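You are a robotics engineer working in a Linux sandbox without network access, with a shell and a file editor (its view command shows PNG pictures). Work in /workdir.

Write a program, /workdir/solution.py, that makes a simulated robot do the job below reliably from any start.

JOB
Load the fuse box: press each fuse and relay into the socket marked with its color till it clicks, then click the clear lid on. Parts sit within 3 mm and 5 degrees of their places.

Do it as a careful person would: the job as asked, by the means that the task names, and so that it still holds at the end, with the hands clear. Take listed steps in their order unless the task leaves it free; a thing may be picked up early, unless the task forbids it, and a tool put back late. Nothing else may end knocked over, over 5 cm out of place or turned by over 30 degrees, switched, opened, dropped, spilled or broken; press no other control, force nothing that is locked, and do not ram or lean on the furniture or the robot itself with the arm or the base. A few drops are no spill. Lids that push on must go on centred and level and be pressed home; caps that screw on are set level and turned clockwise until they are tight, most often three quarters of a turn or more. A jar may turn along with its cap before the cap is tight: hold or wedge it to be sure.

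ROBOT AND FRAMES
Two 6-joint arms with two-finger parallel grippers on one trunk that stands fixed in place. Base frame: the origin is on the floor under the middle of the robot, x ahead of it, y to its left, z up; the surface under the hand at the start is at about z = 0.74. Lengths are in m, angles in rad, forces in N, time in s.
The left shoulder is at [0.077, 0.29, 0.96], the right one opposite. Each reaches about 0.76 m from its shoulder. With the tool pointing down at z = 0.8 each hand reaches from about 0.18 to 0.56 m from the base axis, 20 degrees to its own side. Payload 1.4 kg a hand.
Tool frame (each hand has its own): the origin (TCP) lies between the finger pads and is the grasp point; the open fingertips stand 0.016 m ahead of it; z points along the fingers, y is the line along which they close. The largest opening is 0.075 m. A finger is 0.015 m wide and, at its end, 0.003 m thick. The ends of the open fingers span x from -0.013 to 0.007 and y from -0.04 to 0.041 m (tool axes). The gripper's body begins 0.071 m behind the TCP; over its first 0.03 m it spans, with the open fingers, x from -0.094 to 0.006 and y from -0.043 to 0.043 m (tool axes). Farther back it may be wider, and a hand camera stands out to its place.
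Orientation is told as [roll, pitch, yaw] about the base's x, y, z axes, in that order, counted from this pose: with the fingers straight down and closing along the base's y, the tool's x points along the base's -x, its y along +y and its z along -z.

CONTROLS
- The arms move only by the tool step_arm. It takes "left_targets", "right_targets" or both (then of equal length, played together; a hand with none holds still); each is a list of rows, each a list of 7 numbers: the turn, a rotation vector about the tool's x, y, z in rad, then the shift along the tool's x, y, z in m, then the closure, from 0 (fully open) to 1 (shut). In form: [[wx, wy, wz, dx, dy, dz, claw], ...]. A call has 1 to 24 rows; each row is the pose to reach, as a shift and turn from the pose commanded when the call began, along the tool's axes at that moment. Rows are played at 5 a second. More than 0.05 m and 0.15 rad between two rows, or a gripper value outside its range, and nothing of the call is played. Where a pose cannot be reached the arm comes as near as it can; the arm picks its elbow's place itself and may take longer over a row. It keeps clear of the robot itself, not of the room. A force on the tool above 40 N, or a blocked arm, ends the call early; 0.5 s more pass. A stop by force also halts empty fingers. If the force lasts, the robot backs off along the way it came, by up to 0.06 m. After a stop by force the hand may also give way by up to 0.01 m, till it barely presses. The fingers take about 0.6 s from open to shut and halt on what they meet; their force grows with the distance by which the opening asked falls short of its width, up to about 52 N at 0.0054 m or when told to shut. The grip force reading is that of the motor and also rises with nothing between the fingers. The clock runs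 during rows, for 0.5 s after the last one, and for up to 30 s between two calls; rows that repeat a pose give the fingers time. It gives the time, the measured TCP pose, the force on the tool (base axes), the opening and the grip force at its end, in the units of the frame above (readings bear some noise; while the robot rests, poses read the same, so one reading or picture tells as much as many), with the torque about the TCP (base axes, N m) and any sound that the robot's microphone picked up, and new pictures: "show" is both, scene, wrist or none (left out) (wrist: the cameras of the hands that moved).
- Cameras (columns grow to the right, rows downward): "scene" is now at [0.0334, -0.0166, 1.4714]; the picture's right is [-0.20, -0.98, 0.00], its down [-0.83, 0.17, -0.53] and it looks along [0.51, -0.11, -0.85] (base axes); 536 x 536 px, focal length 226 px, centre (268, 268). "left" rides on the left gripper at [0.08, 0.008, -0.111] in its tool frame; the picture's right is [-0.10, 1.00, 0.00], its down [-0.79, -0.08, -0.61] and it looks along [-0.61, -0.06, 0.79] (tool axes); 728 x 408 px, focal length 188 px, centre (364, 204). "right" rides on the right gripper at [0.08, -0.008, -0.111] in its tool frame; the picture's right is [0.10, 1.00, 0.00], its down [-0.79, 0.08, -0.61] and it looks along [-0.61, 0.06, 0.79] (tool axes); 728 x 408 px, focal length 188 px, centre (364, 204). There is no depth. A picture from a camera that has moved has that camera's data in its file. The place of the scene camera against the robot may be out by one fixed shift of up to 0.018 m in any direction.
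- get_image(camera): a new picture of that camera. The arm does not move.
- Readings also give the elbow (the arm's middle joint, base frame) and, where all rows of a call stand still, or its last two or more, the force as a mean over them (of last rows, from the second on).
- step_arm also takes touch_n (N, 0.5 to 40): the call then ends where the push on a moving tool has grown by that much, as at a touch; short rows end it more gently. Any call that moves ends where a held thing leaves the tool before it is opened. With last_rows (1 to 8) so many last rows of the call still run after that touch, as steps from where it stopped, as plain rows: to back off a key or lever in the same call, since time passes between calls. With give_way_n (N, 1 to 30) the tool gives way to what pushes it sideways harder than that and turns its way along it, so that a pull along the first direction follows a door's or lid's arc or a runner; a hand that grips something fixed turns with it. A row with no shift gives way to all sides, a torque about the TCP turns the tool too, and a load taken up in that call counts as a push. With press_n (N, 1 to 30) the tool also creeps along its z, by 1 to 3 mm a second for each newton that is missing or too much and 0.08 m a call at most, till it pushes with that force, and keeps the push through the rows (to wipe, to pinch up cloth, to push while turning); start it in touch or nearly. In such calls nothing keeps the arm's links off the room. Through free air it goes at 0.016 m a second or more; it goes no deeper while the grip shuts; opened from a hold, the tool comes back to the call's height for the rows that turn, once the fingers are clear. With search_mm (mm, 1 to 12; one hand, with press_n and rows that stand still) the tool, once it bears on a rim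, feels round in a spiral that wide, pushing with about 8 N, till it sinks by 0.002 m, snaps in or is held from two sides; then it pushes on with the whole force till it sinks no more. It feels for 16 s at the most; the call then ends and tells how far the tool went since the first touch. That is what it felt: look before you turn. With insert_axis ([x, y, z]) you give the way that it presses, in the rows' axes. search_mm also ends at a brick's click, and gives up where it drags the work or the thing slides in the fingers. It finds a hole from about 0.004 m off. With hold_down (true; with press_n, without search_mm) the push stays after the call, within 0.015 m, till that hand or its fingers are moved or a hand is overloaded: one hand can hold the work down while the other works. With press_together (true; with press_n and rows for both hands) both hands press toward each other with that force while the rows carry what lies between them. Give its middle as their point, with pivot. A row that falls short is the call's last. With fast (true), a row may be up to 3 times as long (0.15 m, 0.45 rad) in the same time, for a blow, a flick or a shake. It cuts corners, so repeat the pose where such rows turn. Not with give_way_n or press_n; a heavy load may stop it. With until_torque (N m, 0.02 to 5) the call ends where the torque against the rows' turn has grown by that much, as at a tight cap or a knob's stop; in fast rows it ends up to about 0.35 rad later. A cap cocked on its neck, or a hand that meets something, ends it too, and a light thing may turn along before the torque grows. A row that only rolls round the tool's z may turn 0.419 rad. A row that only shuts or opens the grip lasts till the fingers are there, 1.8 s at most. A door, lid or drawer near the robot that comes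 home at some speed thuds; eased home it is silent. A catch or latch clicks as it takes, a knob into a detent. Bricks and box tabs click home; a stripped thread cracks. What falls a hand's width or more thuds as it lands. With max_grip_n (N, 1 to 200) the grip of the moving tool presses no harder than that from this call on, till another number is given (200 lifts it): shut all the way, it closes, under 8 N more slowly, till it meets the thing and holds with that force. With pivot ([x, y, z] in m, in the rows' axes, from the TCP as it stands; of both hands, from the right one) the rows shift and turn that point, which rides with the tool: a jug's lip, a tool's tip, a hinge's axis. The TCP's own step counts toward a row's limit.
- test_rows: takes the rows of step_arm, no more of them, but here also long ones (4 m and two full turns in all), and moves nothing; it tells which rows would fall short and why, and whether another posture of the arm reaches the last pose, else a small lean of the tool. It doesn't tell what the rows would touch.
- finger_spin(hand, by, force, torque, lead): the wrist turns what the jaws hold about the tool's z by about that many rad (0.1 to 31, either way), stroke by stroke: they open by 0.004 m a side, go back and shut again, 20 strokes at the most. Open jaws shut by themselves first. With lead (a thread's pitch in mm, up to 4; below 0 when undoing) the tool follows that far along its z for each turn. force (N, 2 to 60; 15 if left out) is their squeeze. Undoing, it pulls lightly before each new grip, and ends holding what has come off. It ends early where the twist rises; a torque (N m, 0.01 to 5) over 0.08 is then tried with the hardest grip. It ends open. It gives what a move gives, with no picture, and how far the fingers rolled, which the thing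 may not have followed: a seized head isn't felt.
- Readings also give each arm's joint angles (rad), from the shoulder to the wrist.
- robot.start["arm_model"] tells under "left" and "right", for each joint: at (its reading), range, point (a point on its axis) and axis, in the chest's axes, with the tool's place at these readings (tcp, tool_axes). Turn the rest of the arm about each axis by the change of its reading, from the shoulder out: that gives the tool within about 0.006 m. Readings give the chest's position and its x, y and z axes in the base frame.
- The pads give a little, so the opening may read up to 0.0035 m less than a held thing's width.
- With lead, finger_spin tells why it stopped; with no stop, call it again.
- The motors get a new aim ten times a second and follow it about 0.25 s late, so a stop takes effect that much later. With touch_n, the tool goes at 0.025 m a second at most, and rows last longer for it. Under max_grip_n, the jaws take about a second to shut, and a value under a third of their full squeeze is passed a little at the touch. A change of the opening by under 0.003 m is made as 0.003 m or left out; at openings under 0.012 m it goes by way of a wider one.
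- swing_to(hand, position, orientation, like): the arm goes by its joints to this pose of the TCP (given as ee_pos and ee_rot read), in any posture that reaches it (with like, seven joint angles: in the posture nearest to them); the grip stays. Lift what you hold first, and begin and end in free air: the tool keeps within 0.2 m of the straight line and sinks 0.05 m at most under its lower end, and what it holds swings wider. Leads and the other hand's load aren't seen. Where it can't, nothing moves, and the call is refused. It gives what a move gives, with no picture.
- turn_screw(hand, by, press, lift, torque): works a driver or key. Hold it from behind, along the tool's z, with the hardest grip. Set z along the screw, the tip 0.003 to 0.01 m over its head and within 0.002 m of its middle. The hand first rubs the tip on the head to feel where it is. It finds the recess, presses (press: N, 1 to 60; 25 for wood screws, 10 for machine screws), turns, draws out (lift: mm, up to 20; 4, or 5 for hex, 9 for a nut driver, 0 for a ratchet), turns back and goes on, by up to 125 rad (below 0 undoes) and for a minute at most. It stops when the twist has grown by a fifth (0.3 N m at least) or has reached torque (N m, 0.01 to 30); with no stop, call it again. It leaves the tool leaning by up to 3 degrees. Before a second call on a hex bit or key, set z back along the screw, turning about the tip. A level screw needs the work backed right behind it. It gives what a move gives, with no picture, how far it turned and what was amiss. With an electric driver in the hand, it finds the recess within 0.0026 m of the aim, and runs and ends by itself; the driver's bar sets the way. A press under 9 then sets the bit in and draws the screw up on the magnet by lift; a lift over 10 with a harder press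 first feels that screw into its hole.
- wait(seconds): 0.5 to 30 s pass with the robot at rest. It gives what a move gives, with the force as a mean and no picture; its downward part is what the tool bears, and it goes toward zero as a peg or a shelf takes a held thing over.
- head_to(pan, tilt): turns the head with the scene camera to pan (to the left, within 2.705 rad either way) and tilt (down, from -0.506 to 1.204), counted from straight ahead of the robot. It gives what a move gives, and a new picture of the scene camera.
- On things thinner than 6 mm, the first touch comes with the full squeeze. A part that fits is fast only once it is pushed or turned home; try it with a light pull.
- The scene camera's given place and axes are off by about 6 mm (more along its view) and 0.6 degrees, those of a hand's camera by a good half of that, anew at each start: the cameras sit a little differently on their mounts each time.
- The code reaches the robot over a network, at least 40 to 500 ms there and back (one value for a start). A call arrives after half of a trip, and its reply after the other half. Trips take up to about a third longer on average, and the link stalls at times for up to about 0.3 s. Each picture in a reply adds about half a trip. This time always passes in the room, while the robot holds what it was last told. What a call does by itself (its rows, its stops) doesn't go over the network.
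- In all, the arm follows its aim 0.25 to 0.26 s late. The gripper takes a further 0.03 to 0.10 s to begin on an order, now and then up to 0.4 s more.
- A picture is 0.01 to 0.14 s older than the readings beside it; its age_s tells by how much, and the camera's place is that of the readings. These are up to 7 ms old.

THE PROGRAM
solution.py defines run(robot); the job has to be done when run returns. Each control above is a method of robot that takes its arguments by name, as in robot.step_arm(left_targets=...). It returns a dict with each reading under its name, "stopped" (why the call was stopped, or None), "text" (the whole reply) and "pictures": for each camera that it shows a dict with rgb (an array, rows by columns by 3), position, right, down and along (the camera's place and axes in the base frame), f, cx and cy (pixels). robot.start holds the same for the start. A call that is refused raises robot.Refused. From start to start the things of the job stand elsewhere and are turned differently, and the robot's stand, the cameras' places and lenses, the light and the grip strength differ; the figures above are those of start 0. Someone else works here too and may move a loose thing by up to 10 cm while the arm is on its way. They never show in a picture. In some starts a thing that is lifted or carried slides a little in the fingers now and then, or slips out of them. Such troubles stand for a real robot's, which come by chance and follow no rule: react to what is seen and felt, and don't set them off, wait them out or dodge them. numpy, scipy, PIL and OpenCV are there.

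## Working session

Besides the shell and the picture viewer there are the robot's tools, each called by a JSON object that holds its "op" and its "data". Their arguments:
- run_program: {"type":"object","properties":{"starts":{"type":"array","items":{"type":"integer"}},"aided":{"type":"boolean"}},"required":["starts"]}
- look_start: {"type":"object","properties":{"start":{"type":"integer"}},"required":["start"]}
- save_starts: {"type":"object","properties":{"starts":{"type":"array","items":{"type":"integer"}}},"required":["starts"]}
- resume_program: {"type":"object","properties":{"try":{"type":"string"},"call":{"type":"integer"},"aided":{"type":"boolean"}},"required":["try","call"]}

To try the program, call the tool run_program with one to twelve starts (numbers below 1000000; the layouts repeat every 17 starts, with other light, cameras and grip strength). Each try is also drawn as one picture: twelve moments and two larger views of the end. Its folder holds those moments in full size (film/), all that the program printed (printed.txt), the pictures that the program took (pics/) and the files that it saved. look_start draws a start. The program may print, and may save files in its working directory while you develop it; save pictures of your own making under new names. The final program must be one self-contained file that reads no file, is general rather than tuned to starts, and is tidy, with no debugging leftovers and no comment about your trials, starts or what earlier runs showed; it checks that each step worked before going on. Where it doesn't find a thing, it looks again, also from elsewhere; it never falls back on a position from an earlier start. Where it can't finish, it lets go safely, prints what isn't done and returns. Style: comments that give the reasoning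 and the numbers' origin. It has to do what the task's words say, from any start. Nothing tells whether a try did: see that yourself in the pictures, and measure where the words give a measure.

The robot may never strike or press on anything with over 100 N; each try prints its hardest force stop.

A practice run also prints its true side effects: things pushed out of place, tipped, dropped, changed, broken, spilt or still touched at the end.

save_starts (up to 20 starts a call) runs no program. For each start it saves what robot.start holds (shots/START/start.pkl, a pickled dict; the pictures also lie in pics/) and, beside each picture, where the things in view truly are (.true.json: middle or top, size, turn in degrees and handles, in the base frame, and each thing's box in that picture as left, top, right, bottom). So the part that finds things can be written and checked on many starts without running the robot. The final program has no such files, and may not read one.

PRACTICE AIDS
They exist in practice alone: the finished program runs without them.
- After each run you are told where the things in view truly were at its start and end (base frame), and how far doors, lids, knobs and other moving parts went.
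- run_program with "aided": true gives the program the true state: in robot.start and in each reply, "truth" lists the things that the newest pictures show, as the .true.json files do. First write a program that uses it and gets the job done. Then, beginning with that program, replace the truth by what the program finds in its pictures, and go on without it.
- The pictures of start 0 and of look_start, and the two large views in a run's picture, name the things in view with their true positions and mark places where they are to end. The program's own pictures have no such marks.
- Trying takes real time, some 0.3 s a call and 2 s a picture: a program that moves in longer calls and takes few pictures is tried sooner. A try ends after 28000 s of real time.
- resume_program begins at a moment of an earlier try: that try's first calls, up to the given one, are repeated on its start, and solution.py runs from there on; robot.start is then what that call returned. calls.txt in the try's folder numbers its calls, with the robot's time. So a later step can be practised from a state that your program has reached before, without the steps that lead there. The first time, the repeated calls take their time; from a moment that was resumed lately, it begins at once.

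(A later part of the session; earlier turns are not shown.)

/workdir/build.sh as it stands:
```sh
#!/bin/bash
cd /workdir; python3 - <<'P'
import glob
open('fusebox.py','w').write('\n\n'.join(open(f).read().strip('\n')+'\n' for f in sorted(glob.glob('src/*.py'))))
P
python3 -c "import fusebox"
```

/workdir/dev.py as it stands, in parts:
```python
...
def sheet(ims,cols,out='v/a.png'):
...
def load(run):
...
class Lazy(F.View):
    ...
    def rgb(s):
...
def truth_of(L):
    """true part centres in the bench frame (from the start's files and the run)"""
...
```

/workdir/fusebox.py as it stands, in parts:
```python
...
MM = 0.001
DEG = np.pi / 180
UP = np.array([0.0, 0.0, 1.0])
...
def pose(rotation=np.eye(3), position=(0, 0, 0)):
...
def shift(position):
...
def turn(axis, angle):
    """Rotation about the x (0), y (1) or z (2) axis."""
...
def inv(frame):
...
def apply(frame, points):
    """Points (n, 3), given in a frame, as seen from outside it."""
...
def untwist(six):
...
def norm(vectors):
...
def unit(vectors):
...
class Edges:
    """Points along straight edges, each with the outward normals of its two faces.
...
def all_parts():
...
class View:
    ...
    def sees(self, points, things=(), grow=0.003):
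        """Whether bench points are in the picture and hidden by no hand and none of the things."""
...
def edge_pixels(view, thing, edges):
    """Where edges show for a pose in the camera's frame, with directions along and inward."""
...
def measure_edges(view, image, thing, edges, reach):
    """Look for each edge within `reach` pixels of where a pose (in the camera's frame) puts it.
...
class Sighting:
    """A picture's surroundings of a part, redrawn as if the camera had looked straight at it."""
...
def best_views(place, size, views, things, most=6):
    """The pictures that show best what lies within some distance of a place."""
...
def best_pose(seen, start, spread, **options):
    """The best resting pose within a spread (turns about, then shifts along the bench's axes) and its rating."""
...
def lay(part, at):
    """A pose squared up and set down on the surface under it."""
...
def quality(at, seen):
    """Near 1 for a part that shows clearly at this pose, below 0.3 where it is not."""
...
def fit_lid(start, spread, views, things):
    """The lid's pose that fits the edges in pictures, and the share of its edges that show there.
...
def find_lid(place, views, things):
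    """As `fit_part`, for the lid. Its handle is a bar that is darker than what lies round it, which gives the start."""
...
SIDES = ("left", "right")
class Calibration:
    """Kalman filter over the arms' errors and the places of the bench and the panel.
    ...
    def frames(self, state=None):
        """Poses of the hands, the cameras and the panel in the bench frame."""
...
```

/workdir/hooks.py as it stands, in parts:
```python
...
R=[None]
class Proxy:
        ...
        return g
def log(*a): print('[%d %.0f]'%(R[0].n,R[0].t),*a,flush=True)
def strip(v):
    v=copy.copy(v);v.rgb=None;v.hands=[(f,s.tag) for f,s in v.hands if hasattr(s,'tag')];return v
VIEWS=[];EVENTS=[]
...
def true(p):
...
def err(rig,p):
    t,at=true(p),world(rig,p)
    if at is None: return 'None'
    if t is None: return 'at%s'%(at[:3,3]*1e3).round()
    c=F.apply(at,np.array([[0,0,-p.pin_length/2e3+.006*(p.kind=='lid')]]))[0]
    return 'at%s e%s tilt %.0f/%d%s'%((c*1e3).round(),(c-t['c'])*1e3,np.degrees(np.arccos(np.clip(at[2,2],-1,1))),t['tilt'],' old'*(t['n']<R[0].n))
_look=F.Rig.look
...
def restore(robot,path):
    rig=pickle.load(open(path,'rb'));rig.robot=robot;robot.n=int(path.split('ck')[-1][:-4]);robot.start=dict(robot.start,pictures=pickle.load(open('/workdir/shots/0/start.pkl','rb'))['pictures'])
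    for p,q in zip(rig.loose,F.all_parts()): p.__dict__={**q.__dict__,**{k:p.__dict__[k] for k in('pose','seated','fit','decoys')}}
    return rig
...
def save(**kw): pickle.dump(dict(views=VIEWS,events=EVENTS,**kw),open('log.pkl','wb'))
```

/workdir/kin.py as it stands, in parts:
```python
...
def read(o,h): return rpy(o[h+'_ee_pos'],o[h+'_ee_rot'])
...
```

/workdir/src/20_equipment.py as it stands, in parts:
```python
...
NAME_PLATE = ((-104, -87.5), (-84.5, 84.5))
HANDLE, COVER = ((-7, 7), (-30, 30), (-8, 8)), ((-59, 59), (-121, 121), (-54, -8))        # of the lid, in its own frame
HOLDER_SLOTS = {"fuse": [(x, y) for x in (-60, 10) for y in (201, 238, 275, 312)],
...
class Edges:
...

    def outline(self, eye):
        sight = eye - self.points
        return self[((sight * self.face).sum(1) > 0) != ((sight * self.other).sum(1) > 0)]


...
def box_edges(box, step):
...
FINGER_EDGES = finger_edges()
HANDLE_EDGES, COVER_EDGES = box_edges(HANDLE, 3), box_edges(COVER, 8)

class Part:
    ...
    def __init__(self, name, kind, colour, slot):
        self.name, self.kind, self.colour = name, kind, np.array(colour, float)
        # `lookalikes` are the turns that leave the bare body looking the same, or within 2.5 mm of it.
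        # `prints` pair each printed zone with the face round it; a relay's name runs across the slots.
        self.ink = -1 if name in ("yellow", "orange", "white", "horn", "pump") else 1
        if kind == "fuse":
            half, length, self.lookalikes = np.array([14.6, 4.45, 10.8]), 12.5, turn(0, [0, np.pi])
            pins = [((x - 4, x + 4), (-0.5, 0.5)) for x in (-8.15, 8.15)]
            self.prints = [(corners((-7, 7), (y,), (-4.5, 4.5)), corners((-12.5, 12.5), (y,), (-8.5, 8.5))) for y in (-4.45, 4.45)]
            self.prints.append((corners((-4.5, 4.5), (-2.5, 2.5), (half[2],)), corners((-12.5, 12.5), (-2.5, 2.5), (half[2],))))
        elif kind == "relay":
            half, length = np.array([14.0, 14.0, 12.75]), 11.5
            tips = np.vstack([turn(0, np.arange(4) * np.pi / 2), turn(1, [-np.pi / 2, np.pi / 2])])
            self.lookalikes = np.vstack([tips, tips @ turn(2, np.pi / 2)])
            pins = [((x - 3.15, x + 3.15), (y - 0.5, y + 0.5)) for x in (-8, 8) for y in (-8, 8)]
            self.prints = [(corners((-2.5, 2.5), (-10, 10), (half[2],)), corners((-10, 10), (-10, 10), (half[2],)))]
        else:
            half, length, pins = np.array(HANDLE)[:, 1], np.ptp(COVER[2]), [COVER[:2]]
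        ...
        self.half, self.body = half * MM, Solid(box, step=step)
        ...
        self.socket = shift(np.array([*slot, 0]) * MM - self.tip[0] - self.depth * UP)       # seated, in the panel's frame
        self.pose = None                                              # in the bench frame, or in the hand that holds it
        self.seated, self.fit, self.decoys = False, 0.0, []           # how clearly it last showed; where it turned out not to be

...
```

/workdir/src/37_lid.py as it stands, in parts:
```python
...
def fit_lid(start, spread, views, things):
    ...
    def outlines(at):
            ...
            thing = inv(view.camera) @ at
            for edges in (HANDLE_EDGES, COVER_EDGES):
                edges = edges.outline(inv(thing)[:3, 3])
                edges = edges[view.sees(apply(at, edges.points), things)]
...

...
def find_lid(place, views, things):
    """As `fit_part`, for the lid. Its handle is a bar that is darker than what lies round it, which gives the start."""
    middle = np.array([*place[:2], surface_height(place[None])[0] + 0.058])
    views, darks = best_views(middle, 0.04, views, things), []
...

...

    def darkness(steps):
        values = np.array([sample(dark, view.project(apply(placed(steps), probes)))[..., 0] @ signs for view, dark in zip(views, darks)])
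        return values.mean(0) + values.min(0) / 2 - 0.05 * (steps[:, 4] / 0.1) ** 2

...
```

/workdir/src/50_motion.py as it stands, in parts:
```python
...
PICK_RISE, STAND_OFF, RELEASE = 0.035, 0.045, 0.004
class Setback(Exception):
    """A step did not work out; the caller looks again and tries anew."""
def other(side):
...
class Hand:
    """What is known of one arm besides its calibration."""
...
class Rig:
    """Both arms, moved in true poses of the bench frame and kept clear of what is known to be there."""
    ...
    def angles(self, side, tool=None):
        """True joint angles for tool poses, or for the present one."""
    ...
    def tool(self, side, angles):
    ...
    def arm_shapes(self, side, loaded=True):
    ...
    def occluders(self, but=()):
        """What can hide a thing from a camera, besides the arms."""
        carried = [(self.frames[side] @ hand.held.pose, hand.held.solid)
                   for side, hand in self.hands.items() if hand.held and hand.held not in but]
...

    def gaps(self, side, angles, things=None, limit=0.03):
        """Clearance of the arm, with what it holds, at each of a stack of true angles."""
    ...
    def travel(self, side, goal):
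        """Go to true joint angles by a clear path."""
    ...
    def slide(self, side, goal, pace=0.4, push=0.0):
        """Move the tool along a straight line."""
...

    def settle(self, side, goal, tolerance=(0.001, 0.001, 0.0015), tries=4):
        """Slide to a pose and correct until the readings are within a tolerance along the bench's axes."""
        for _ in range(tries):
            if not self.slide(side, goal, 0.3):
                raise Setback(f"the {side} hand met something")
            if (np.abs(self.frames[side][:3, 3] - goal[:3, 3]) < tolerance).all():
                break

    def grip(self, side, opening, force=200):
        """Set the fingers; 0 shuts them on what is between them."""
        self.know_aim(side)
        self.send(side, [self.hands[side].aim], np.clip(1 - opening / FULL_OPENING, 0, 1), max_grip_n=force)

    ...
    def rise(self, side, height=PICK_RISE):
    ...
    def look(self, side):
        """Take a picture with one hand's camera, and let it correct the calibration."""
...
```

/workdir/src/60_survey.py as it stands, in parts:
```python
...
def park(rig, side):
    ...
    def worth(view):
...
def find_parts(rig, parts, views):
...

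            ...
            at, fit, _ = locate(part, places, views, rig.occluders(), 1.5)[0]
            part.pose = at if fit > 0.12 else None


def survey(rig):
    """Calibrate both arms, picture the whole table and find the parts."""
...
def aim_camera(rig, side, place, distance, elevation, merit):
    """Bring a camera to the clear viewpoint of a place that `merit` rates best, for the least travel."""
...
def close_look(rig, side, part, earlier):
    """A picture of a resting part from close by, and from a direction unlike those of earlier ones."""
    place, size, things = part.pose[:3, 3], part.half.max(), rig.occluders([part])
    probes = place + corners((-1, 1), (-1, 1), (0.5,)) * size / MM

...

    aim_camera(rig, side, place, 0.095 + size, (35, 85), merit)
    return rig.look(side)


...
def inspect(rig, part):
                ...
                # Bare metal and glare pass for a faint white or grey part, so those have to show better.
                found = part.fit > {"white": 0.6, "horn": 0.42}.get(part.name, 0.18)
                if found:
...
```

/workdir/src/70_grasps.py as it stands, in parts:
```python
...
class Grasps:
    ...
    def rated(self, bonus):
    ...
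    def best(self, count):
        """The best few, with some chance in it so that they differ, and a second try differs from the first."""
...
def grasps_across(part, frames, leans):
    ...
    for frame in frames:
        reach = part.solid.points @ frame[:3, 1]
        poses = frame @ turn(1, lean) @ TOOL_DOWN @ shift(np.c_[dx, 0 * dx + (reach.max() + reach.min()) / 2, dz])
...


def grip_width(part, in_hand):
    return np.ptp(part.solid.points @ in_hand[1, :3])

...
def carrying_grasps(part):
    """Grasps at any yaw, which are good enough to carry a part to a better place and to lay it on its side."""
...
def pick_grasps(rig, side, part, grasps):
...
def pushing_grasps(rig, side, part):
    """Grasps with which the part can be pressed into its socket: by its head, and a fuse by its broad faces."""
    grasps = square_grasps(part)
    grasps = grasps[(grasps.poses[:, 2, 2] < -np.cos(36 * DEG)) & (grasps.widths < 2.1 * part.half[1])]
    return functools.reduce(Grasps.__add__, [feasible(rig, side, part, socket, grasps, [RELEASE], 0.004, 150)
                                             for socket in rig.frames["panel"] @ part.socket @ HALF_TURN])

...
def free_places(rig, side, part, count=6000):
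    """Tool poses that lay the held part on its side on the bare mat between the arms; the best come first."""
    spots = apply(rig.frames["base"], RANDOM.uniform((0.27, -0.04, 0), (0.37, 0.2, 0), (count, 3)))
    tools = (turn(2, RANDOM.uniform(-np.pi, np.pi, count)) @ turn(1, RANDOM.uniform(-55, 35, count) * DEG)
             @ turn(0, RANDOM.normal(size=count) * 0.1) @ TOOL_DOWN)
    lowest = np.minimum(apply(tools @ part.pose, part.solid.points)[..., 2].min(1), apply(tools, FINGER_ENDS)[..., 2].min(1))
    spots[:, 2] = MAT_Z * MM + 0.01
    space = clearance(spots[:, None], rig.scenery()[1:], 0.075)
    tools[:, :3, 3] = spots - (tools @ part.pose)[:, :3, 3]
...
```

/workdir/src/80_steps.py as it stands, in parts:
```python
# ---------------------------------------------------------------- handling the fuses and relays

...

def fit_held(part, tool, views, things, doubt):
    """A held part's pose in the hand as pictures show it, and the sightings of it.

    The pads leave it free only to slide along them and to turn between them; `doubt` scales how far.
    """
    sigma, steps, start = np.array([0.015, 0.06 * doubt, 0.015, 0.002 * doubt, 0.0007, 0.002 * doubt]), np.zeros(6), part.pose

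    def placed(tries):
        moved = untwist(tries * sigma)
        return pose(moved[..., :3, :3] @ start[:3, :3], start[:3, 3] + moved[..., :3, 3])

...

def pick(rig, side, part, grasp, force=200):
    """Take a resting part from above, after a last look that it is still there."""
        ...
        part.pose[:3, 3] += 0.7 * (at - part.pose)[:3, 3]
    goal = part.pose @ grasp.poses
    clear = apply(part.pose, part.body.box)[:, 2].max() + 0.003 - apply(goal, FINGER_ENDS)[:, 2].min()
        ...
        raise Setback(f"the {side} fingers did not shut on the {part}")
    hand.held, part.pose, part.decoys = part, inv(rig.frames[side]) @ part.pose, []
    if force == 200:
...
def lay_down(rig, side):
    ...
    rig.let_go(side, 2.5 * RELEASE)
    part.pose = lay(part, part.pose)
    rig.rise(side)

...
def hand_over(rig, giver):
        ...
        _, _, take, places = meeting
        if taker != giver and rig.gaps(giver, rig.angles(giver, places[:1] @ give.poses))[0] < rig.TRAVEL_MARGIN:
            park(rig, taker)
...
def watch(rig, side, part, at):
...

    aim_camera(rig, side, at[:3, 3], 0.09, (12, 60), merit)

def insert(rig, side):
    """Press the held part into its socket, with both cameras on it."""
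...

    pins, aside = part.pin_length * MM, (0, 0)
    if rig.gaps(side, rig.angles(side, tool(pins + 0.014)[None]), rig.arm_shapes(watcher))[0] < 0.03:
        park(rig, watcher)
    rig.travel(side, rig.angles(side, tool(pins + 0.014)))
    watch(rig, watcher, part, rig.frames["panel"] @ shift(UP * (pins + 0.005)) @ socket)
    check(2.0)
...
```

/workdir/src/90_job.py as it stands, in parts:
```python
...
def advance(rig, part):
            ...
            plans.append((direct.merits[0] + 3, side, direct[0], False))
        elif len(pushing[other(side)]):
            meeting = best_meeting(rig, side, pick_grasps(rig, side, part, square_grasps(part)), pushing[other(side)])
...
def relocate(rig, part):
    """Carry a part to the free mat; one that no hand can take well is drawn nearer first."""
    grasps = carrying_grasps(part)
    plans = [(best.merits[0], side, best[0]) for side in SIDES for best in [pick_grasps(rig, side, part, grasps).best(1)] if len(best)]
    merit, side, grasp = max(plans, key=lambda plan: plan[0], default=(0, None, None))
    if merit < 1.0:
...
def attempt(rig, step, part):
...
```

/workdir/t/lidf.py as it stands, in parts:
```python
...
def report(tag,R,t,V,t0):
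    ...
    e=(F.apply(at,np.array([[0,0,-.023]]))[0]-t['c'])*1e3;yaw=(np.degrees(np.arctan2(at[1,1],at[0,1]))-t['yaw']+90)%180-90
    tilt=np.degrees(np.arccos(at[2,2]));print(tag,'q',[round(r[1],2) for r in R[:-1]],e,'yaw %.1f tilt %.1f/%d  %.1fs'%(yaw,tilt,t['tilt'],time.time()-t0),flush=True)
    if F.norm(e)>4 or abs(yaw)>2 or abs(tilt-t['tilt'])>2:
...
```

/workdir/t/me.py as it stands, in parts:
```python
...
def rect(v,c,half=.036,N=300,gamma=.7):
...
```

```bash
cd /workdir; python3 - <<'E'
p='/workdir/src/20_equipment.py';s=open(p).read()
s=s.replace('''    def outline(self, eye):
        sight = eye - self.points
        return self[((sight * self.face).sum(1) > 0) != ((sight * self.other).sum(1) > 0)]
''','''    def outline(self, eye, rounding=0.0):
        """The edges of the outline, each moved to where the line of sight grazes it if it is rounded."""
        sight = eye - self.points
        edges = self[((sight * self.face).sum(1) > 0) != ((sight * self.other).sum(1) > 0)]
        normal = unit(np.cross(eye - edges.points, edges.along))
        edges.points += rounding * (edges.inward - normal * np.sign((normal * edges.inward).sum(1))[:, None])
        return edges
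''')
open(p,'w').write(s)
E
./build.sh; cat > t/lidd.py <<'E'
from dev import *
from lidv import wire,rect
data=[];poses=[]
for d in sorted(glob.glob('runs/016_start*')):
    L=load(d);T=truth_of(L);t=T['clear lid'];V=[L['views'][i] for i in L['rig']['close']['clear']]
    at=F.find_lid(t['c'],V,[])[0]
    V+=F.best_views(at[:3,3],.04,L['views'][:16],[])
    poses.append([at,t['c']+[.0006,.0,0]]);data+=[(v,len(poses)-1) for v in V]
def model(D):
    return F.box_edges(((-D[0],D[0]),(-D[1],D[1]),(D[6],D[2])),6),F.box_edges(((-D[3],D[3]),(-D[4],D[4]),(D[2],D[5])),2.5)
D=np.array([59,121,-8,7,30,8.,-54,1,2])
for it,reach in enumerate((3,3,2,2,2,1.5,1.5,1.5,1.5,1.5)):
    A=[];b=[];N=11+6*len(poses)+6*len(data)
    for n,(v,k) in enumerate(data):
        at=poses[k][0];im=v.rgb.astype(np.float32);eye=(F.inv(at)@v.camera)[:3,3]
        for j,e0 in enumerate(model(D)):
            e=e0.outline(eye,D[7+j]*1e-3);e1=e0.outline(eye);e2=e0.outline(eye,1e-3);m=v.sees(F.apply(at,e.points));e,e1,e2=e[m],e1[m],e2[m]
            if not len(e.rows): continue
            off,sl,cl=F.measure_edges(v,im,F.inv(v.camera)@at,e,reach)
            J=np.zeros((len(off),N));J[:,11+6*k:17+6*k]=sl;o=11+6*len(poses)+6*n;J[:,o:o+6]=sl;p=e1.points*1e3;push=sl[:,3:]*1e-3
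            J[:,3*j]=push[:,0]*np.sign(p[:,0])*(abs(abs(p[:,0])-D[3*j])<1e-3);J[:,3*j+1]=push[:,1]*np.sign(p[:,1])*(abs(abs(p[:,1])-D[3*j+1])<1e-3)
            for i in(2,5,6): J[:,i]=push[:,2]*(abs(p[:,2]-D[i])<1e-3)
            J[:,7+j]=(sl[:,3:]*(e2.points-e1.points)).sum(1);J[:,9+j]=1
            w=cl/(1+(off/(.5*reach))**2);A.append(J*w[:,None]);b.append(off*w)
    for k,(at,c) in enumerate(poses):
        J=np.zeros((3,N));J[:,14+6*k:17+6*k]=at[:3,:3]*2000;A.append(J);b.append((c-F.apply(at,np.array([[0,0,-.023]]))[0])*2000)
    A=np.vstack(A);b=np.concatenate(b)
    P=np.diag(np.r_[.1,.1,.1,.1,.1,.1,.1,.1,.1,30,30,np.tile([1,1,1,1,1,1],len(poses)),np.tile([300,300,300,1500,1500,1500],len(data))])
    x=np.linalg.lstsq(np.vstack([A,P]),np.r_[b,np.zeros(len(P))],rcond=None)[0];D=D+x[:9]
    for k,e in enumerate(poses): e[0]=e[0]@F.untwist(x[11+6*k:17+6*k])
    print(D.round(2).tolist(),x[9:11].round(2).tolist(),b.std())
E
./py t/lidd.py
```

```text
[58.99, 121.07, -9.89, 7.2, 30.1, 8.15, -55.01, 1.5, 3.65] [0.03, 0.08] 0.47490516746341
[58.98, 121.05, -10.02, 7.26, 30.18, 8.48, -54.47, 1.39, 4.08] [0.03, 0.08] 0.40200553426472213
[58.95, 121.04, -10.04, 7.26, 30.19, 8.53, -54.24, 1.31, 4.16] [0.03, 0.06] 0.30653086822412845
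[58.95, 121.04, -10.05, 7.26, 30.2, 8.54, -54.18, 1.3, 4.16] [0.03, 0.07] 0.30536755596761034
[58.95, 121.04, -10.05, 7.25, 30.2, 8.54, -54.16, 1.3, 4.16] [0.03, 0.07] 0.30545243344653616
[58.94, 121.05, -10.03, 7.23, 30.18, 8.53, -54.19, 1.33, 4.11] [0.02, 0.05] 0.2474926542976939
[58.94, 121.05, -10.02, 7.22, 30.17, 8.53, -54.19, 1.33, 4.08] [0.02, 0.05] 0.2468396682193399
[58.94, 121.05, -10.01, 7.22, 30.17, 8.52, -54.2, 1.34, 4.08] [0.02, 0.05] 0.2465958719121553
[58.94, 121.05, -10.01, 7.22, 30.17, 8.52, -54.19, 1.34, 4.08] [0.02, 0.05] 0.24664753017963756
[58.94, 121.05, -10.01, 7.22, 30.17, 8.53, -54.19, 1.33, 4.08] [0.02, 0.05] 0.2464356498881175
```

```bash
cd /workdir; python3 - <<'E'
p='/workdir/src/20_equipment.py';s=open(p).read()
s=s.replace("((-7, 7), (-30, 30), (-8, 8)), ((-59, 59), (-121, 121), (-54, -8))","((-7, 7), (-30, 30), (-9, 9)), ((-59, 59), (-121, 121), (-53, -9))")
s=s.replace("HANDLE_EDGES, COVER_EDGES = box_edges(HANDLE, 3), box_edges(COVER, 8)","LID_EDGES = [(box_edges(HANDLE, 3), 3.3 * MM), (box_edges(COVER, 8), 1.3 * MM)]       # each with its rounding")
open(p,'w').write(s)
p='/workdir/src/37_lid.py';s=open(p).read()
s=s.replace('''            for edges in (HANDLE_EDGES, COVER_EDGES):
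                edges = edges.outline(inv(thing)[:3, 3])''','''            for edges, rounding in LID_EDGES:
                edges = edges.outline(inv(thing)[:3, 3], rounding)''')
s=s.replace("+ 0.058]","+ 0.056]").replace("- 0.05 * (steps[:, 4] / 0.1) ** 2","- 0.05 * (steps[:, 4] / 0.1) ** 2 - 0.05 * (steps[:, 2] / 0.015) ** 2")
open(p,'w').write(s)
E
sed -i 's/-.023/-.022/; s/round(r\[1\],2)/round(float(r[1]),2)/' t/lidf.py; ./build.sh; (./py t/lidf.py s > /tmp/a.txt 2>&1 &  ./py t/lidf.py c; wait; cat /tmp/a.txt)
```

```text
17 q [0.93] [ 0.3 -0.5  0.4] yaw -0.1 tilt 0.2/0  0.4s
17 q [0.94] [ 0.2 -0.5  0.3] yaw -0.1 tilt 0.3/0  0.6s
19 q [0.74] [ 0.6 -1.2  0.6] yaw -0.3 tilt 5.8/6  0.4s
19 q [0.74] [ 0.2 -1.1  0.6] yaw -0.1 tilt 5.8/6  0.6s
21 q [0.94] [ 0.4 -0.9 -0.1] yaw 0.1 tilt 0.2/0  0.4s
21 q [0.95] [ 0.3 -0.6 -0.1] yaw 0.2 tilt 0.3/0  0.6s
25 q [0.92] [ 1.  -0.8 -0.3] yaw 0.2 tilt 8.4/9  0.4s
25 q [0.89] [ 0.8 -0.8 -0.4] yaw 0.2 tilt 8.3/9  0.7s
30 q [0.94] [ 0.3 -0.5 -0.1] yaw 0.1 tilt 0.1/0  0.4s
30 q [0.93] [ 0.3 -0.4  0.1] yaw 0.1 tilt 0.3/0  0.7s
33 q [0.91] [ 0.5 -1.6 -0.2] yaw 0.1 tilt 5.8/6  0.5s
33 q [0.91] [ 0.3 -1.1 -0.3] yaw -0.0 tilt 5.6/6  0.7s
0 c[-6. 31.] q [0.95] [ 0.3 -0.1  0.5] yaw 0.2 tilt 0.0/0  1.7s
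1 c[-1. 33.] q [0.91] [ 0.7 -0.7 -0.4] yaw -0.3 tilt 0.3/0  1.6s
2 c[36. 38.] q [0.89] [ 0.3 -1.1 -0.4] yaw -0.2 tilt 5.8/6  1.7s
3 c[8. 4.] q [0.83] [ 0.2 -0.3  0.3] yaw -0.4 tilt 0.3/0  1.5s
4 c[46. 16.] q [0.91] [ 0.3 -0.9 -0.8] yaw 0.1 tilt 1.3/0  1.6s
5 c[-5. 31.] q [0.95] [ 0.3 -0.6  0.4] yaw 0.5 tilt 6.1/6  1.6s
6 c[-25.  10.] q [0.92] [ 0.9 -0.3  0.6] yaw -0.4 tilt 0.2/0  1.5s
7 c[28. 37.] q [0.92] [ 0.6 -0.6  0.1] yaw 0.1 tilt 0.8/0  1.5s
8 c[-35.  15.] q [0.94] [ 0.1 -0.8 -0.6] yaw 0.2 tilt 7.8/9  1.4s
9 c[23. 20.] q [0.93] [ 0.3 -0.6 -0.1] yaw -0.6 tilt 0.5/0  1.6s
10 c[16. 29.] q [0.97] [ 0.6 -0.4 -0.3] yaw 0.0 tilt 0.4/0  1.6s
11 c[38. 27.] q [0.91] [ 0.5 -0.3  0. ] yaw -0.3 tilt 0.4/0  1.5s
12 c[-60.  16.] q [0.87] [ 0.  -0.5  0.1] yaw -0.3 tilt 7.9/9  1.5s
13 c[-38.  -8.] q [0.89] [ 0.5 -1.1 -0.5] yaw 0.1 tilt 0.2/0  1.5s
14 c[13. 23.] q [0.92] [ 0.3 -0.2  0.2] yaw -0.2 tilt 0.2/0  1.4s
15 c[14. 43.] q [0.91] [ 0.7 -0.4 -0.1] yaw -0.3 tilt 0.4/0  1.6s
```

```bash
cd /workdir; python3 - <<'E'
p='/workdir/src/70_grasps.py';s=open(p).read()
s=s.replace("reach = part.solid.points @ frame[:3, 1]","reach = part.span @ frame[:3, 1]").replace("np.ptp(part.solid.points @ in_hand[1, :3])","np.ptp(part.span @ in_hand[1, :3])")
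open(p,'w').write(s)
p='/workdir/src/50_motion.py';s=open(p).read()
s=s.replace("carried = [(self.frames[side] @ hand.held.pose, hand.held.solid)","carried = [(self.frames[side] @ hand.held.pose, hand.held.body)")
open(p,'w').write(s)
E
./build.sh; cat t/plan.py; cat > t/lidp.py <<'E'
from plan import *
rng=np.random.default_rng(0)
for n in range(17):
    T={}
    for f in glob.glob('/workdir/shots/%d/pics/*.true.json'%n):
        for x in json.load(open(f))['things']: T[x['name']]=x
    if 'fuse box lid' not in T: continue
    py=T['black fuse panel']['centre'][1];t=T['fuse box lid']
    rig=F.Rig.__new__(F.Rig);base=F.inv(F.shift([.505,py,.795]));rig.frames={'base':base,'left base':base,'right base':base,'panel':np.eye(4)}
    rig.hands={s:F.Hand() for s in F.SIDES};rig.unseen=[];rig.loose=F.all_parts();rig.calibration=F.Calibration({},np.eye(4))
    lid=rig.loose[-1];out=[]
    for p in rig.loose[:-1]: p.pose=p.socket
    lid.pose=base@F.shift(np.array(t['centre'])+[0,0,.022])@F.turn(2,np.radians(t['yaw']-90))
    push=F.pushing_grasps(rig,'right',lid);g=F.pick_grasps(rig,'right',lid,push);b=g.best(1)
    ok=0;any_=0;p0=lid.pose.copy()
    for k in range(10):
        a=rng.uniform(0,7);lid.pose=F.shift([.1*np.cos(a),.1*np.sin(a),0])@p0;ok+=len(F.pick_grasps(rig,'right',lid,push))>0
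    print(n,py,t['centre'],t['yaw'],'push',len(push),np.unique(push.widths.round(3),return_counts=True),'pick',len(g),np.unique(g.widths.round(3),return_counts=True)[1],(b.widths*1e3,b.merits,b.poses[0,:3,2].round(2).tolist()) if len(b) else '',ok,flush=True)
E
./py t/lidp.py
```

```text
from dev import *
import time
D=pickle.load(open('t/poses0.pkl','rb'));D.update(pickle.load(open('t/poses1.pkl','rb')))
class Fake:
    def __init__(s,n): s.start=pickle.load(open('shots/%d/start.pkl'%n,'rb'))
def make(n):
    rig=F.Rig(Fake(n));rig.unseen=[];rig.calibration.rough_bench=F.inv(D[n]['frames']['base']);rig.frames=rig.calibration.frames();rig.loose=F.all_parts()
    for p in rig.loose:
        at,t,c=D[n]['parts'][p.name];p.pose=at
        if t in(0,90,180):
            if t==90 and abs(at[2,2])>.5:
                h=F.unit(at[:3,2]*[1,1,0]);at=F.pose(np.c_[np.cross(F.UP,h),F.UP,h],at[:3,3])
            p.pose=F.lay(p,at)
            p.pose[:2,3]=c[:2]+p.pose[:2,2]*p.pin_length/2e3
    return rig
def desc(g):
    G=g.poses;return 'w%.0f s%.0f m%.1f z%s x%s p%s'%(g.widths*1e3,g.strokes*1e3,g.merits,G[:3,2].round(1),G[:3,0].round(1),(G[:3,3]*1e3).round())
if __name__=='__main__':
  for n in map(int,sys.argv[1:]):
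    rig=make(n);out=[];t0=time.time()
    for p in rig.loose[:-1]:
        sq=F.square_grasps(p);push={s:F.pushing_grasps(rig,s,p) for s in F.SIDES};o=p.name[:3]+':'
        for s in F.SIDES:
            picks=F.pick_grasps(rig,s,p,sq);direct=F.pick_grasps(rig,s,p,push[s])
            if len(direct): o+=' %sD'%s[0];continue
            if not len(picks): continue
            g,t,m=F.shared_grasps(picks,push[F.other(s)])
            if not len(m): o+=' %s-(%d,%d)'%(s[0],len(picks),len(push[F.other(s)]));continue
            k=[k for k in range(min(len(m),20)) if len(F.meeting_places(rig,s,g.poses[k],t.poses[k]))]
            o+=' %sH%d/%d/%.1f'%(s[0],len(k),len(m),m[k[0]] if k else 0)
            if len(sys.argv)==2 and k: print(p,s,desc(g[k[0]]),'->',desc(t[k[0]]))
        out.append(o)
    print(n,'%.0fs'%(time.time()-t0),' | '.join(out),flush=True)
0 -0.18 [0.516, -0.486, 0.786] 109.0 push 300 (array([0. , 0.1]), array([251,  49])) pick 76 [52 24] (array([60.]), array([4.6]), [0.17, 0.0, -0.98]) 9
1 -0.23 [0.581, -0.548, 0.786] 117.0 push 300 (array([0. , 0.1]), array([256,  44])) pick 6 [6] (array([14.]), array([4.4]), [-0.0, -0.5, -0.87]) 4
2 -0.08 [0.519, -0.433, 0.785] -114.0 push 300 (array([0. , 0.1]), array([240,  60])) pick 252 [223  29] (array([60.]), array([4.6]), [-0.34, 0.0, -0.94]) 10
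3 -0.13 [0.502, -0.439, 0.786] -26.0 push 300 (array([0. , 0.1]), array([243,  57])) pick 127 [70 57] (array([60.]), array([4.7]), [-0.17, 0.0, -0.98]) 10
4 -0.18 [0.524, -0.476, 0.786] 54.0 push 300 (array([0. , 0.1]), array([255,  45])) pick 214 [192  22] (array([60.]), array([4.6]), [0.17, 0.0, -0.98]) 10
5 -0.18 [0.5, -0.526, 0.785] 114.0 push 300 (array([0. , 0.1]), array([248,  52])) pick 82 [55 27] (array([14.]), array([4.7]), [-0.0, -0.17, -0.98]) 9
6 -0.18 [0.53, -0.5, 0.786] 158.0 push 300 (array([0. , 0.1]), array([253,  47])) pick 64 [40 24] (array([14.]), array([4.6]), [-0.0, -0.34, -0.94]) 10
7 -0.18 [0.542, -0.507, 0.786] -95.0 push 300 (array([0. , 0.1]), array([257,  43])) pick 94 [82 12] (array([14.]), array([4.5]), [0.0, 0.17, -0.98]) 9
8 -0.18 [0.485, -0.51, 0.78] 155.0 push 300 (array([0. , 0.1]), array([256,  44])) pick 110 [66 44] (array([14.]), array([4.7]), [-0.0, -0.17, -0.98]) 10
9 -0.08 [0.497, -0.365, 0.786] 79.0 push 300 (array([0. , 0.1]), array([234,  66])) pick 265 [234  31] (array([14.]), array([4.6]), [0.0, 0.34, -0.94]) 10
10 -0.13 [0.509, -0.439, 0.786] -90.0 push 300 (array([0. , 0.1]), array([247,  53])) pick 237 [209  28] (array([14.]), array([4.7]), [0.0, 0.17, -0.98]) 10
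11 -0.13 [0.522, -0.447, 0.786] -125.0 push 300 (array([0. , 0.1]), array([246,  54])) pick 201 [175  26] (array([14.]), array([4.6]), [-0.0, -0.17, -0.98]) 10
12 -0.18 [0.515, -0.526, 0.784] -19.0 push 300 (array([0. , 0.1]), array([254,  46])) pick 74 [42 32] (array([14.]), array([4.6]), [0.0, 0.34, -0.94]) 10
13 -0.18 [0.523, -0.492, 0.786] -2.0 push 300 (array([0. , 0.1]), array([259,  41])) pick 82 [53 29] (array([14.]), array([4.7]), [0.0, 0.17, -0.98]) 10
14 -0.08 [0.512, -0.368, 0.786] 84.0 push 300 (array([0. , 0.1]), array([233,  67])) pick 267 [233  34] (array([60.]), array([4.6]), [0.34, 0.0, -0.94]) 10
15 -0.18 [0.571, -0.518, 0.786] -77.0 push 300 (array([0. , 0.1]), array([255,  45])) pick 15 [10  5] (array([14.]), array([4.4]), [0.0, 0.5, -0.87]) 3
16 -0.18 [0.552, -0.536, 0.785] -68.0 push 300 (array([0. , 0.1]), array([252,  48])) pick 22 [18  4] (array([14.]), array([4.5]), [0.0, 0.5, -0.87]) 6
```

```bash
cd /workdir; python3 - <<'E'
p='/workdir/src/70_grasps.py';s=open(p).read()
s=s.replace('''    grasps = grasps[(grasps.poses[:, 2, 2] < -np.cos(36 * DEG)) & (grasps.widths < 2.1 * part.half[1])]
''','''    grasps = grasps[(grasps.poses[:, 2, 2] < -np.cos(36 * DEG)) & (grasps.widths < 2.1 * part.half[1])]
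    grasps = grasps.rated(-0.3 * (grasps.widths > 0.05))          # the handle's rounded ends hold the lid less squarely
''')
s=s.replace('''    """Tool poses that lay the held part on its side on the bare mat between the arms; the best come first."""
''','''    """Tool poses that lay the held part on its side on the bare mat between the arms; the best come first.

    The lid is too large for that, and goes back to where it was taken from.
    """
    if part.kind == "lid":
        return (shift(0.002 * UP) @ part.taken_from @ inv(part.pose))[None]
''')
open(p,'w').write(s)
p='/workdir/src/20_equipment.py';s=open(p).read()
s=s.replace("        self.pose = None                                              # in","        self.pose = self.taken_from = None                            # in")
open(p,'w').write(s)
p='/workdir/src/60_survey.py';s=open(p).read()
s=s.replace("place, size, things = part.pose[:3, 3], part.half.max(), rig.occluders([part])","place, size, things = part.pose[:3, 3], part.solid.high[0], rig.occluders([part])")
s=s.replace("aim_camera(rig, side, place, 0.095 + size, (35, 85), merit)","aim_camera(rig, side, place, 0.08 + 2 * size, (35, 85), merit)")
s=s.replace('{"white": 0.6, "horn": 0.42}','{"white": 0.6, "horn": 0.42, "clear": 0.55}')
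s=s.replace("part.pose = at if fit > 0.12 else None",'part.pose = at if fit > (0.5 if part.kind == "lid" else 0.12) else None')
open(p,'w').write(s)
p='/workdir/src/50_motion.py';s=open(p).read()
a=s.index('    def settle(');b=s.index('    def grip(')
s=s[:a]+'''    def settle(self, side, goal, tolerance=(0.001, 0.001, 0.0015), tries=4):
        """Slide to a pose and correct until the TCP, or the held part's pins, are within a tolerance along the bench's axes."""
        held = self.hands[side].held
        points = apply(held.pose, np.vstack(held.pins)) if held else np.zeros((1, 3))
        for _ in range(tries):
            if not self.slide(side, goal, 0.3):
                raise Setback(f"the {side} hand met something")
            if (np.abs(apply(self.frames[side] - goal, points)) < tolerance).all():
                break

'''+s[b:]
open(p,'w').write(s)
p='/workdir/src/80_steps.py';s=open(p).read()
s=s.replace("handling the fuses and relays","handling the parts")
s=s.replace('''def fit_held(part, tool, views, things, doubt):
    """A held part's pose in the hand as pictures show it, and the sightings of it.

    The pads leave it free only to slide along them and to turn between them; `doubt` scales how far.
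    """
    sigma, steps, start = np.array([0.015, 0.06 * doubt, 0.015, 0.002 * doubt, 0.0007, 0.002 * doubt]), np.zeros(6), part.pose
''','''def fit_held(part, tool, views, things, doubt):
    """A held part's pose in the hand as pictures show it, and the sightings of it.

    The pads leave it free only to slide along them and to turn between them; `doubt` scales how far.
    """
    sigma, steps, start = np.array([0.015, 0.06 * doubt, 0.015, 0.002 * doubt, 0.0007, 0.002 * doubt]), np.zeros(6), part.pose
    if part.kind == "lid":
        at, part.fit = fit_lid(tool @ start, sigma[:, None] * np.kron(np.eye(2), start[:3, :3]), views, things)
        return inv(tool) @ at, []
''')
a=s.index('def pick(');b=s.index('    goal = part.pose @ grasp.poses')
s=s[:a]+'''def last_look(rig, side, part):
    """Check from right above that nobody has moved a part, and correct its place."""
    view, things = rig.look(side), rig.occluders([part])
    if part.kind == "lid":
        at, fit = fit_lid(part.pose, np.diag([0.01, 0.01, 0.015, 0.002, 0.002, 0.001]), [view], things)
        there = fit > 0.5
    else:
        seen = [Sighting(view, part, part.pose, things)]
        if seen[0].worth(part.pose) < 200:
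            return
        at, _ = best_pose(seen, part.pose, (0, 0, 0.03, 0.002, 0.002, 0), first=300, rounds=5, crowd=60, elite=5)
        there = quality(at, seen) > 0.25 * part.fit - 0.05
    if not there or norm(at[:3, 3] - part.pose[:3, 3]) > 0.008:
        raise Setback(f"the {part} is not where it was")
    part.pose[:3, 3] += 0.7 * (at - part.pose)[:3, 3]


def pick(rig, side, part, grasp, force=200):
    """Take a resting part from above."""
    hand = rig.hands[side]
    park(rig, other(side))
    rig.grip(side, grasp.widths + 2 * grasp.strokes)
    rig.travel(side, rig.angles(side, shift(UP * PICK_RISE) @ part.pose @ grasp.poses))
    last_look(rig, side, part)
'''+s[b:]
s=s.replace("    hand.held, part.pose, part.decoys = part, inv(rig.frames[side]) @ part.pose, []","    hand.held, part.taken_from, part.pose, part.decoys = part, part.pose, inv(rig.frames[side]) @ part.pose, []")
s=s.replace('''    part.pose = lay(part, part.pose)
    rig.rise(side)''','''    if part.kind != "lid":
        part.pose = lay(part, part.pose)
    rig.rise(side)''')
s=s.replace("        if taker != giver and rig.gaps(","        if rig.gaps(")
s=s.replace("aim_camera(rig, side, at[:3, 3], 0.09, (12, 60), merit)","aim_camera(rig, side, at[:3, 3], 0.07 + 1.5 * part.solid.high[0], (12, 60), merit)")
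s=s.replace('''    pins, aside = part.pin_length * MM, (0, 0)
    if rig.gaps(side, rig.angles(side, tool(pins + 0.014)[None]), rig.arm_shapes(watcher))[0] < 0.03:
        park(rig, watcher)
    rig.travel(side, rig.angles(side, tool(pins + 0.014)))
''','''    # The lid has to come in over the seated relays, which stand 26 mm high.
    pins, aside = part.depth, (0, 0)
    above = rig.angles(side, tool(pins + (0.04 if part.kind == "lid" else 0.014)))
    if rig.gaps(side, above[None], rig.arm_shapes(watcher))[0] < 0.03:
        park(rig, watcher)
    rig.travel(side, above)
''')
open(p,'w').write(s)
p='/workdir/src/90_job.py';s=open(p).read()
s=s.replace("        elif len(pushing[other(side)]):",'        elif len(pushing[other(side)]) and part.kind != "lid":')
s=s.replace('''    grasps = carrying_grasps(part)
    plans = [(best.merits[0], side, best[0]) for side in SIDES for best in [pick_grasps(rig, side, part, grasps).best(1)] if len(best)]
''','''    plans = []
    if part.kind != "lid":
        grasps = carrying_grasps(part)
        plans = [(best.merits[0], side, best[0]) for side in SIDES for best in [pick_grasps(rig, side, part, grasps).best(1)] if len(best)]
''')
open(p,'w').write(s)
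p='/workdir/hooks.py';s=open(p).read()
s=s.replace("c=F.apply(at,np.array([[0,0,-p.pin_length/2e3+.006*(p.kind=='lid')]]))[0]","c=F.apply(at,np.array([[0,0,(p.tip[0,2]+p.half[2])/2]]))[0]")
s=s.replace("""    return 'at%s e%s tilt %.0f/%d%s'%((c*1e3).round(),(c-t['c'])*1e3,np.degrees(np.arccos(np.clip(at[2,2],-1,1))),t['tilt'],' old'*(t['n']<R[0].n))""",
"""    y=' yaw %.1f/%d q%.2f'%(np.degrees(np.arctan2(at[1,1],at[0,1]))%180,t['yaw']%180,p.fit) if p.kind=='lid' else ''
    return 'at%s e%s tilt %.1f/%d%s%s'%((c*1e3).round(),(c-t['c'])*1e3,np.degrees(np.arccos(np.clip(at[2,2],-1,1))),t['tilt'],y,' old'*(t['n']<R[0].n))""")
s=s.replace("def log(*a): print('[%d %.0f]'%(R[0].n,R[0].t),*a,flush=True)","""def log(*a):
    with open('log.txt','a') as f: print('[%d %.0f]'%(R[0].n,R[0].t),*a,file=f)
F.print=lambda *a:(log('>>',*a),print(*a))""")
s=s.replace("for k in('pose','seated','fit','decoys')","for k in('pose','seated','fit','decoys','taken_from')")
open(p,'w').write(s)
E
sed -i 's/-p.pin_length\/2e3/(p.tip[0,2]+p.half[2])\/2/' t/mev.py
./build.sh; cat > solution.py <<'E'
import sys;sys.path.insert(0,'/workdir')
from hooks import *
def run(robot):
    robot=Proxy(robot)
    try: main(robot)
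    except Exception: log(traceback.format_exc());raise
    finally: save(truth=robot.truth)
def main(robot):
    rig=F.Rig(robot);rig.loose=F.all_parts();F.survey(rig)
    P={p.name:p for p in rig.loose}
    for n in ['clear']:
        for k in range(2):
            if not P[n].seated: F.attempt(rig,F.advance,P[n])
    for s in F.SIDES: F.park(rig,s)
E
```

```text
(no output)
```

{"op": "run_program", "data": {"starts": [0,2], "aided": true}}

```text
start 0: the program ran to its end; ended at 169 s after 80 calls; force stops 0; side effects: none; picture: runs/019_start0/film.png
truly, at the start (base frame, m): yellow maxi fuse middle [0.632, 0.178, 0.744], turned -154.0 degrees; green maxi fuse middle [0.441, 0.18, 0.744], turned 172.0 degrees; orange maxi fuse middle [0.651, -0.052, 0.759], turned 92.0 degrees; red maxi fuse middle [0.402, -0.043, 0.759], turned -167.0 degrees; blue maxi fuse middle [0.38, -0.193, 0.751], turned -164.0 degrees; brown maxi fuse middle [0.515, 0.058, 0.774], turned -90.0 degrees; white maxi fuse middle [0.372, 0.079, 0.757], turned 154.0 degrees; purple maxi fuse middle [0.501, 0.179, 0.744], turned 3.0 degrees; horn relay middle [0.597, 0.21, 0.754], turned 96.0 degrees; fan relay middle [0.617, -0.14, 0.769], turned -25.0 degrees; pump relay middle [0.656, 0.1, 0.769], turned 68.0 degrees; fuse box lid middle [0.516, -0.486, 0.786], turned 109.0 degrees; black fuse panel middle [0.505, -0.18, 0.775], turned -90.0 degrees; fuse box parts board middle [0.545, -0.18, 0.754], turned -90.0 degrees
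truly, at the end (base frame, m): yellow maxi fuse middle [0.632, 0.178, 0.744], turned -154.0 degrees; green maxi fuse middle [0.441, 0.18, 0.744], turned 172.0 degrees; orange maxi fuse middle [0.651, -0.052, 0.759], turned 92.0 degrees; red maxi fuse middle [0.402, -0.043, 0.759], turned -167.0 degrees; blue maxi fuse middle [0.379, -0.193, 0.751], turned -164.0 degrees; brown maxi fuse middle [0.515, 0.058, 0.774], turned -90.0 degrees; white maxi fuse middle [0.372, 0.079, 0.757], turned 154.0 degrees; purple maxi fuse middle [0.501, 0.179, 0.744], turned 3.0 degrees; horn relay middle [0.597, 0.21, 0.754], turned 96.0 degrees; fan relay middle [0.617, -0.14, 0.769], turned -23.0 degrees; pump relay middle [0.656, 0.1, 0.769], turned 69.0 degrees; fuse box lid middle [0.505, -0.18, 0.816], turned -90.0 degrees; black fuse panel middle [0.505, -0.18, 0.775], turned -90.0 degrees; fuse box parts board middle [0.545, -0.18, 0.754], turned -90.0 degrees

start 2: the program ran to its end; ended at 177 s after 82 calls; force stops 0; side effects: none; picture: runs/019_start2/film.png
truly, at the start (base frame, m): yellow maxi fuse middle [0.515, 0.195, 0.774], turned -90.0 degrees; green maxi fuse middle [0.341, 0.139, 0.744], turned -11.0 degrees; orange maxi fuse middle [0.658, -0.079, 0.759], turned -97.0 degrees; red maxi fuse middle [0.365, 0.129, 0.749], turned 179.0 degrees; blue maxi fuse middle [0.394, -0.059, 0.759], turned -168.0 degrees; brown maxi fuse middle [0.515, 0.158, 0.774], turned -90.0 degrees; white maxi fuse middle [0.38, 0.035, 0.752], turned 159.0 degrees; purple maxi fuse middle [0.521, 0.284, 0.744], turned 140.0 degrees; horn relay middle [0.69, 0.226, 0.769], turned -7.0 degrees; fan relay middle [0.602, 0.041, 0.769], turned 23.0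 degrees; pump relay middle [0.676, 0.168, 0.769], turned -54.0 degrees; fuse box lid middle [0.519, -0.433, 0.785], turned -114.0 degrees; black fuse panel middle [0.505, -0.08, 0.775], turned -90.0 degrees; fuse box parts board middle [0.545, -0.08, 0.754], turned -90.0 degrees
truly, at the end (base frame, m): yellow maxi fuse middle [0.515, 0.195, 0.774], turned -90.0 degrees; green maxi fuse middle [0.341, 0.139, 0.744], turned -11.0 degrees; orange maxi fuse middle [0.658, -0.079, 0.759], turned -98.0 degrees; red maxi fuse middle [0.365, 0.129, 0.749], turned 179.0 degrees; blue maxi fuse middle [0.394, -0.059, 0.759], turned -168.0 degrees; brown maxi fuse middle [0.515, 0.158, 0.774], turned -90.0 degrees; white maxi fuse middle [0.38, 0.035, 0.752], turned 159.0 degrees; purple maxi fuse middle [0.521, 0.284, 0.744], turned 140.0 degrees; horn relay middle [0.69, 0.226, 0.769], turned -7.0 degrees; fan relay middle [0.602, 0.041, 0.769], turned 26.0 degrees; pump relay middle [0.676, 0.168, 0.769], turned -54.0 degrees; fuse box lid middle [0.505, -0.08, 0.816], turned -90.0 degrees; black fuse panel middle [0.505, -0.08, 0.775], turned -90.0 degrees
```

```bash
cd /workdir; cut -c1-200 runs/019_*/log.txt
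```

```text
[42 89] survey [('clear', 'at[  12. -306.   -9.] e[ 0.6  0.1 -0.1] tilt 0.7/0 yaw 109.1/109 q0.00')]
[46 111] INSPECT clear lid v17-18 q0.93 at[  11. -306.   -9.] e[ 0.5 -0.4  0.1] tilt 1.0/0 yaw 108.9/109 q0.93
[46 111]  pick right w14 s8 m4.6 y[-1.  0.  0.] z[ 0.   0.2 -1. ] p[-0. -3. 15.] ()
[54 127]  picked w13.6 at[   7. -305.   19.] e[ 0.4 -0.   1.5] tilt 2.1/1 yaw 108.3/109 q0.93
[59 138]   measure#0 d [-0.7 -0.  -0.3] [0.1 0.3 0. ] at[-2.  2. 62.] e[ 1.6  0.1 -0.2] tilt 1.7/2 yaw 90.4/90 q0.89 0.80 0.84
[63 142]   measure#1 d [ 0.3 -0.3 -0.4] [0.3 0.  0.6] at[-3.  1. 31.] e[ 1.2 -0.3 -1. ] tilt 0.6/1 yaw 90.2/90 q0.97 0.70 0.80
[68 149]    push 2 at[ 0.  0. 21.] e[ 0.2  0.1 -1.8] tilt 0.3/1 yaw 90.2/90 q0.97 [-0.4 -0.8  3.2]
[73 155] ! None ['heard: snap']
[73 155]    push 26 at[-2.  1. 15.] e[-2.4  1.5 -6. ] tilt 0.9/0 yaw 90.3/90 q0.97 [ 2.1 -0.3 20.8]
[76 156]   measure#2 d [0.4 0.2 0.4] [-0.1  0.  -0.3] at[ 1. -0. 20.] e[ 1.2 -0.  -0.7] tilt 0.3/0 yaw 89.7/90 q0.89 0.75 0.76
[78 160]  SEATED clear lid at[ 0. -0. 21.] e[ 0.3 -0.   0. ] tilt 0.0/0 yaw 90.0/90 q0.89
[42 93] survey [('clear', 'at[  14. -354.  -10.] e[ 0.5 -1.2 -0.2] tilt 5.9/6 yaw 65.8/66 q0.00')]
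[48 118] INSPECT clear lid v17-19 q0.93 at[  14. -354.  -10.] e[-0.1 -1.3  0.4] tilt 5.9/6 yaw 65.8/66 q0.93
[48 118]  pick right w14 s8 m4.5 y[-1.  0.  0.] z[ 0.   0.3 -0.9] p[-0. -1. 13.] ()
[57 138]  picked w13.5 at[  11. -353.   15.] e[ 0.1 -0.   1. ] tilt 6.4/6 yaw 65.4/66 q0.93
[61 145]   measure#0 d [ 0.3  0.3 -0.2] [ 0.4  0.3 -0.9] at[ 0. -1. 67.] e[ 1.1  0.3 -0.9] tilt 0.2/0 yaw 89.8/90 q0.83 0.68 0.58
[65 150]   measure#1 d [ 0.3 -0.2  0. ] [-0.1  0.   0.4] at[-4. -2. 34.] e[ 1.2  0.4 -0.3] tilt 0.6/1 yaw 89.8/90 q0.91 0.54 0.53
[70 157]    push 2 at[ 1. -0. 22.] e[ 0.9 -0.2 -0.1] tilt 0.4/0 yaw 89.9/90 q0.91 [7.4 2.3 1.2]
[75 164] ! None ['heard: snap']
[75 164]    push 26 at[-1. -3. 16.] e[-0.8 -2.7 -4.9] tilt 0.7/0 yaw 89.9/90 q0.91 [-5.  -1.3 21.3]
[78 165]   measure#2 d [-0.2  0.2 -0. ] [ 0.1  0.2 -0.3] at[ 1.  0. 21.] e[ 0.8  0.4 -0.4] tilt 0.2/0 yaw 90.2/90 q0.92 0.59 0.54
[80 169]  SEATED clear lid at[ 0. -0. 21.] e[ 0.1 -0.1  0. ] tilt 0.0/0 yaw 89.9/90 q0.92
```

```bash
cd /workdir
cat > t/pol.py <<'E'
# edge polish for held parts
from me import *
P={p.name:p for p in F.all_parts()}
def events(pat):
  for r in pat:
   for d in sorted(glob.glob('runs/'+r)):
    L=load(d);V=L['views']
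    for k,e in enumerate(L['events']):
        if e['kind']!='measure' or e['true'] is None or P[e['name']].kind=='lid': continue
        if '017' in d and ((d.endswith('start1') and k in(8,9,10,11)) or (d.endswith('start7') and k>9)): continue
        p=P[e['name']];vs=[V[i] for i in e['views']]
        things=[(np.eye(4),F.FIXTURES)]+[(a,P[n].solid) for n,a in vs[0].parts.items() if n not in(p.name,'clear') and a is not None]
        yield d[5:]+'#%d'%k,p,e,vs,things
def edges_of(p,half=None):
    half=p.half*1e3 if half is None else half
    out=[(F.box_edges(np.c_[-half,half],2),p.rounding)]
    out.append((sum((F.box_edges(np.c_[q.min(0),q.max(0)]*1e3,2) for q in p.pins),F.Edges([])),0))
    return out
if __name__=='__main__':
  ims=[]
  for tag,p,e,vs,things in events(sys.argv[1:2]):
    if int(tag.split('#')[1]) not in map(int,sys.argv[2:]): continue
    at=e['tool']@e['after']
    for v in vs:
        im,px=rect(v,F.apply(at,np.array([[0,0,-.005]]))[0],.03,400);thing=F.inv(v.camera)@at
        for j,(E,r) in enumerate(edges_of(p)):
            E=E.outline(F.inv(thing)[:3,3],r);E=E[v.sees(F.apply(at,E.points),things+[(at,p.body)]*j,.001)]
            off,sl,cl=F.measure_edges(v,v.rgb.astype(np.float32),thing,E,2.5);spot,al,ac=F.edge_pixels(v,thing,E)
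            u=spot+ac*off[:,None];z=F.apply(thing,E.points)[:,2:];Q=F.apply(v.camera,np.c_[(u-v.centre)/v.focal*z,z])
            for a,b,c in zip(px(F.apply(at,E.points)),px(Q),cl):
                cv2.circle(im,tuple(a.round().astype(int).tolist()),1,(255,255,255),-1)
                if c: cv2.circle(im,tuple(b.round().astype(int).tolist()),2,(0,255,0),-1)
        cv2.putText(im,tag,(2,14),0,.5,(255,255,0),1);ims.append(im)
  sheet(ims,4)
E
./py t/pol.py 018_start1 2 9 13 14 17 18
```

```text
(no output)
```

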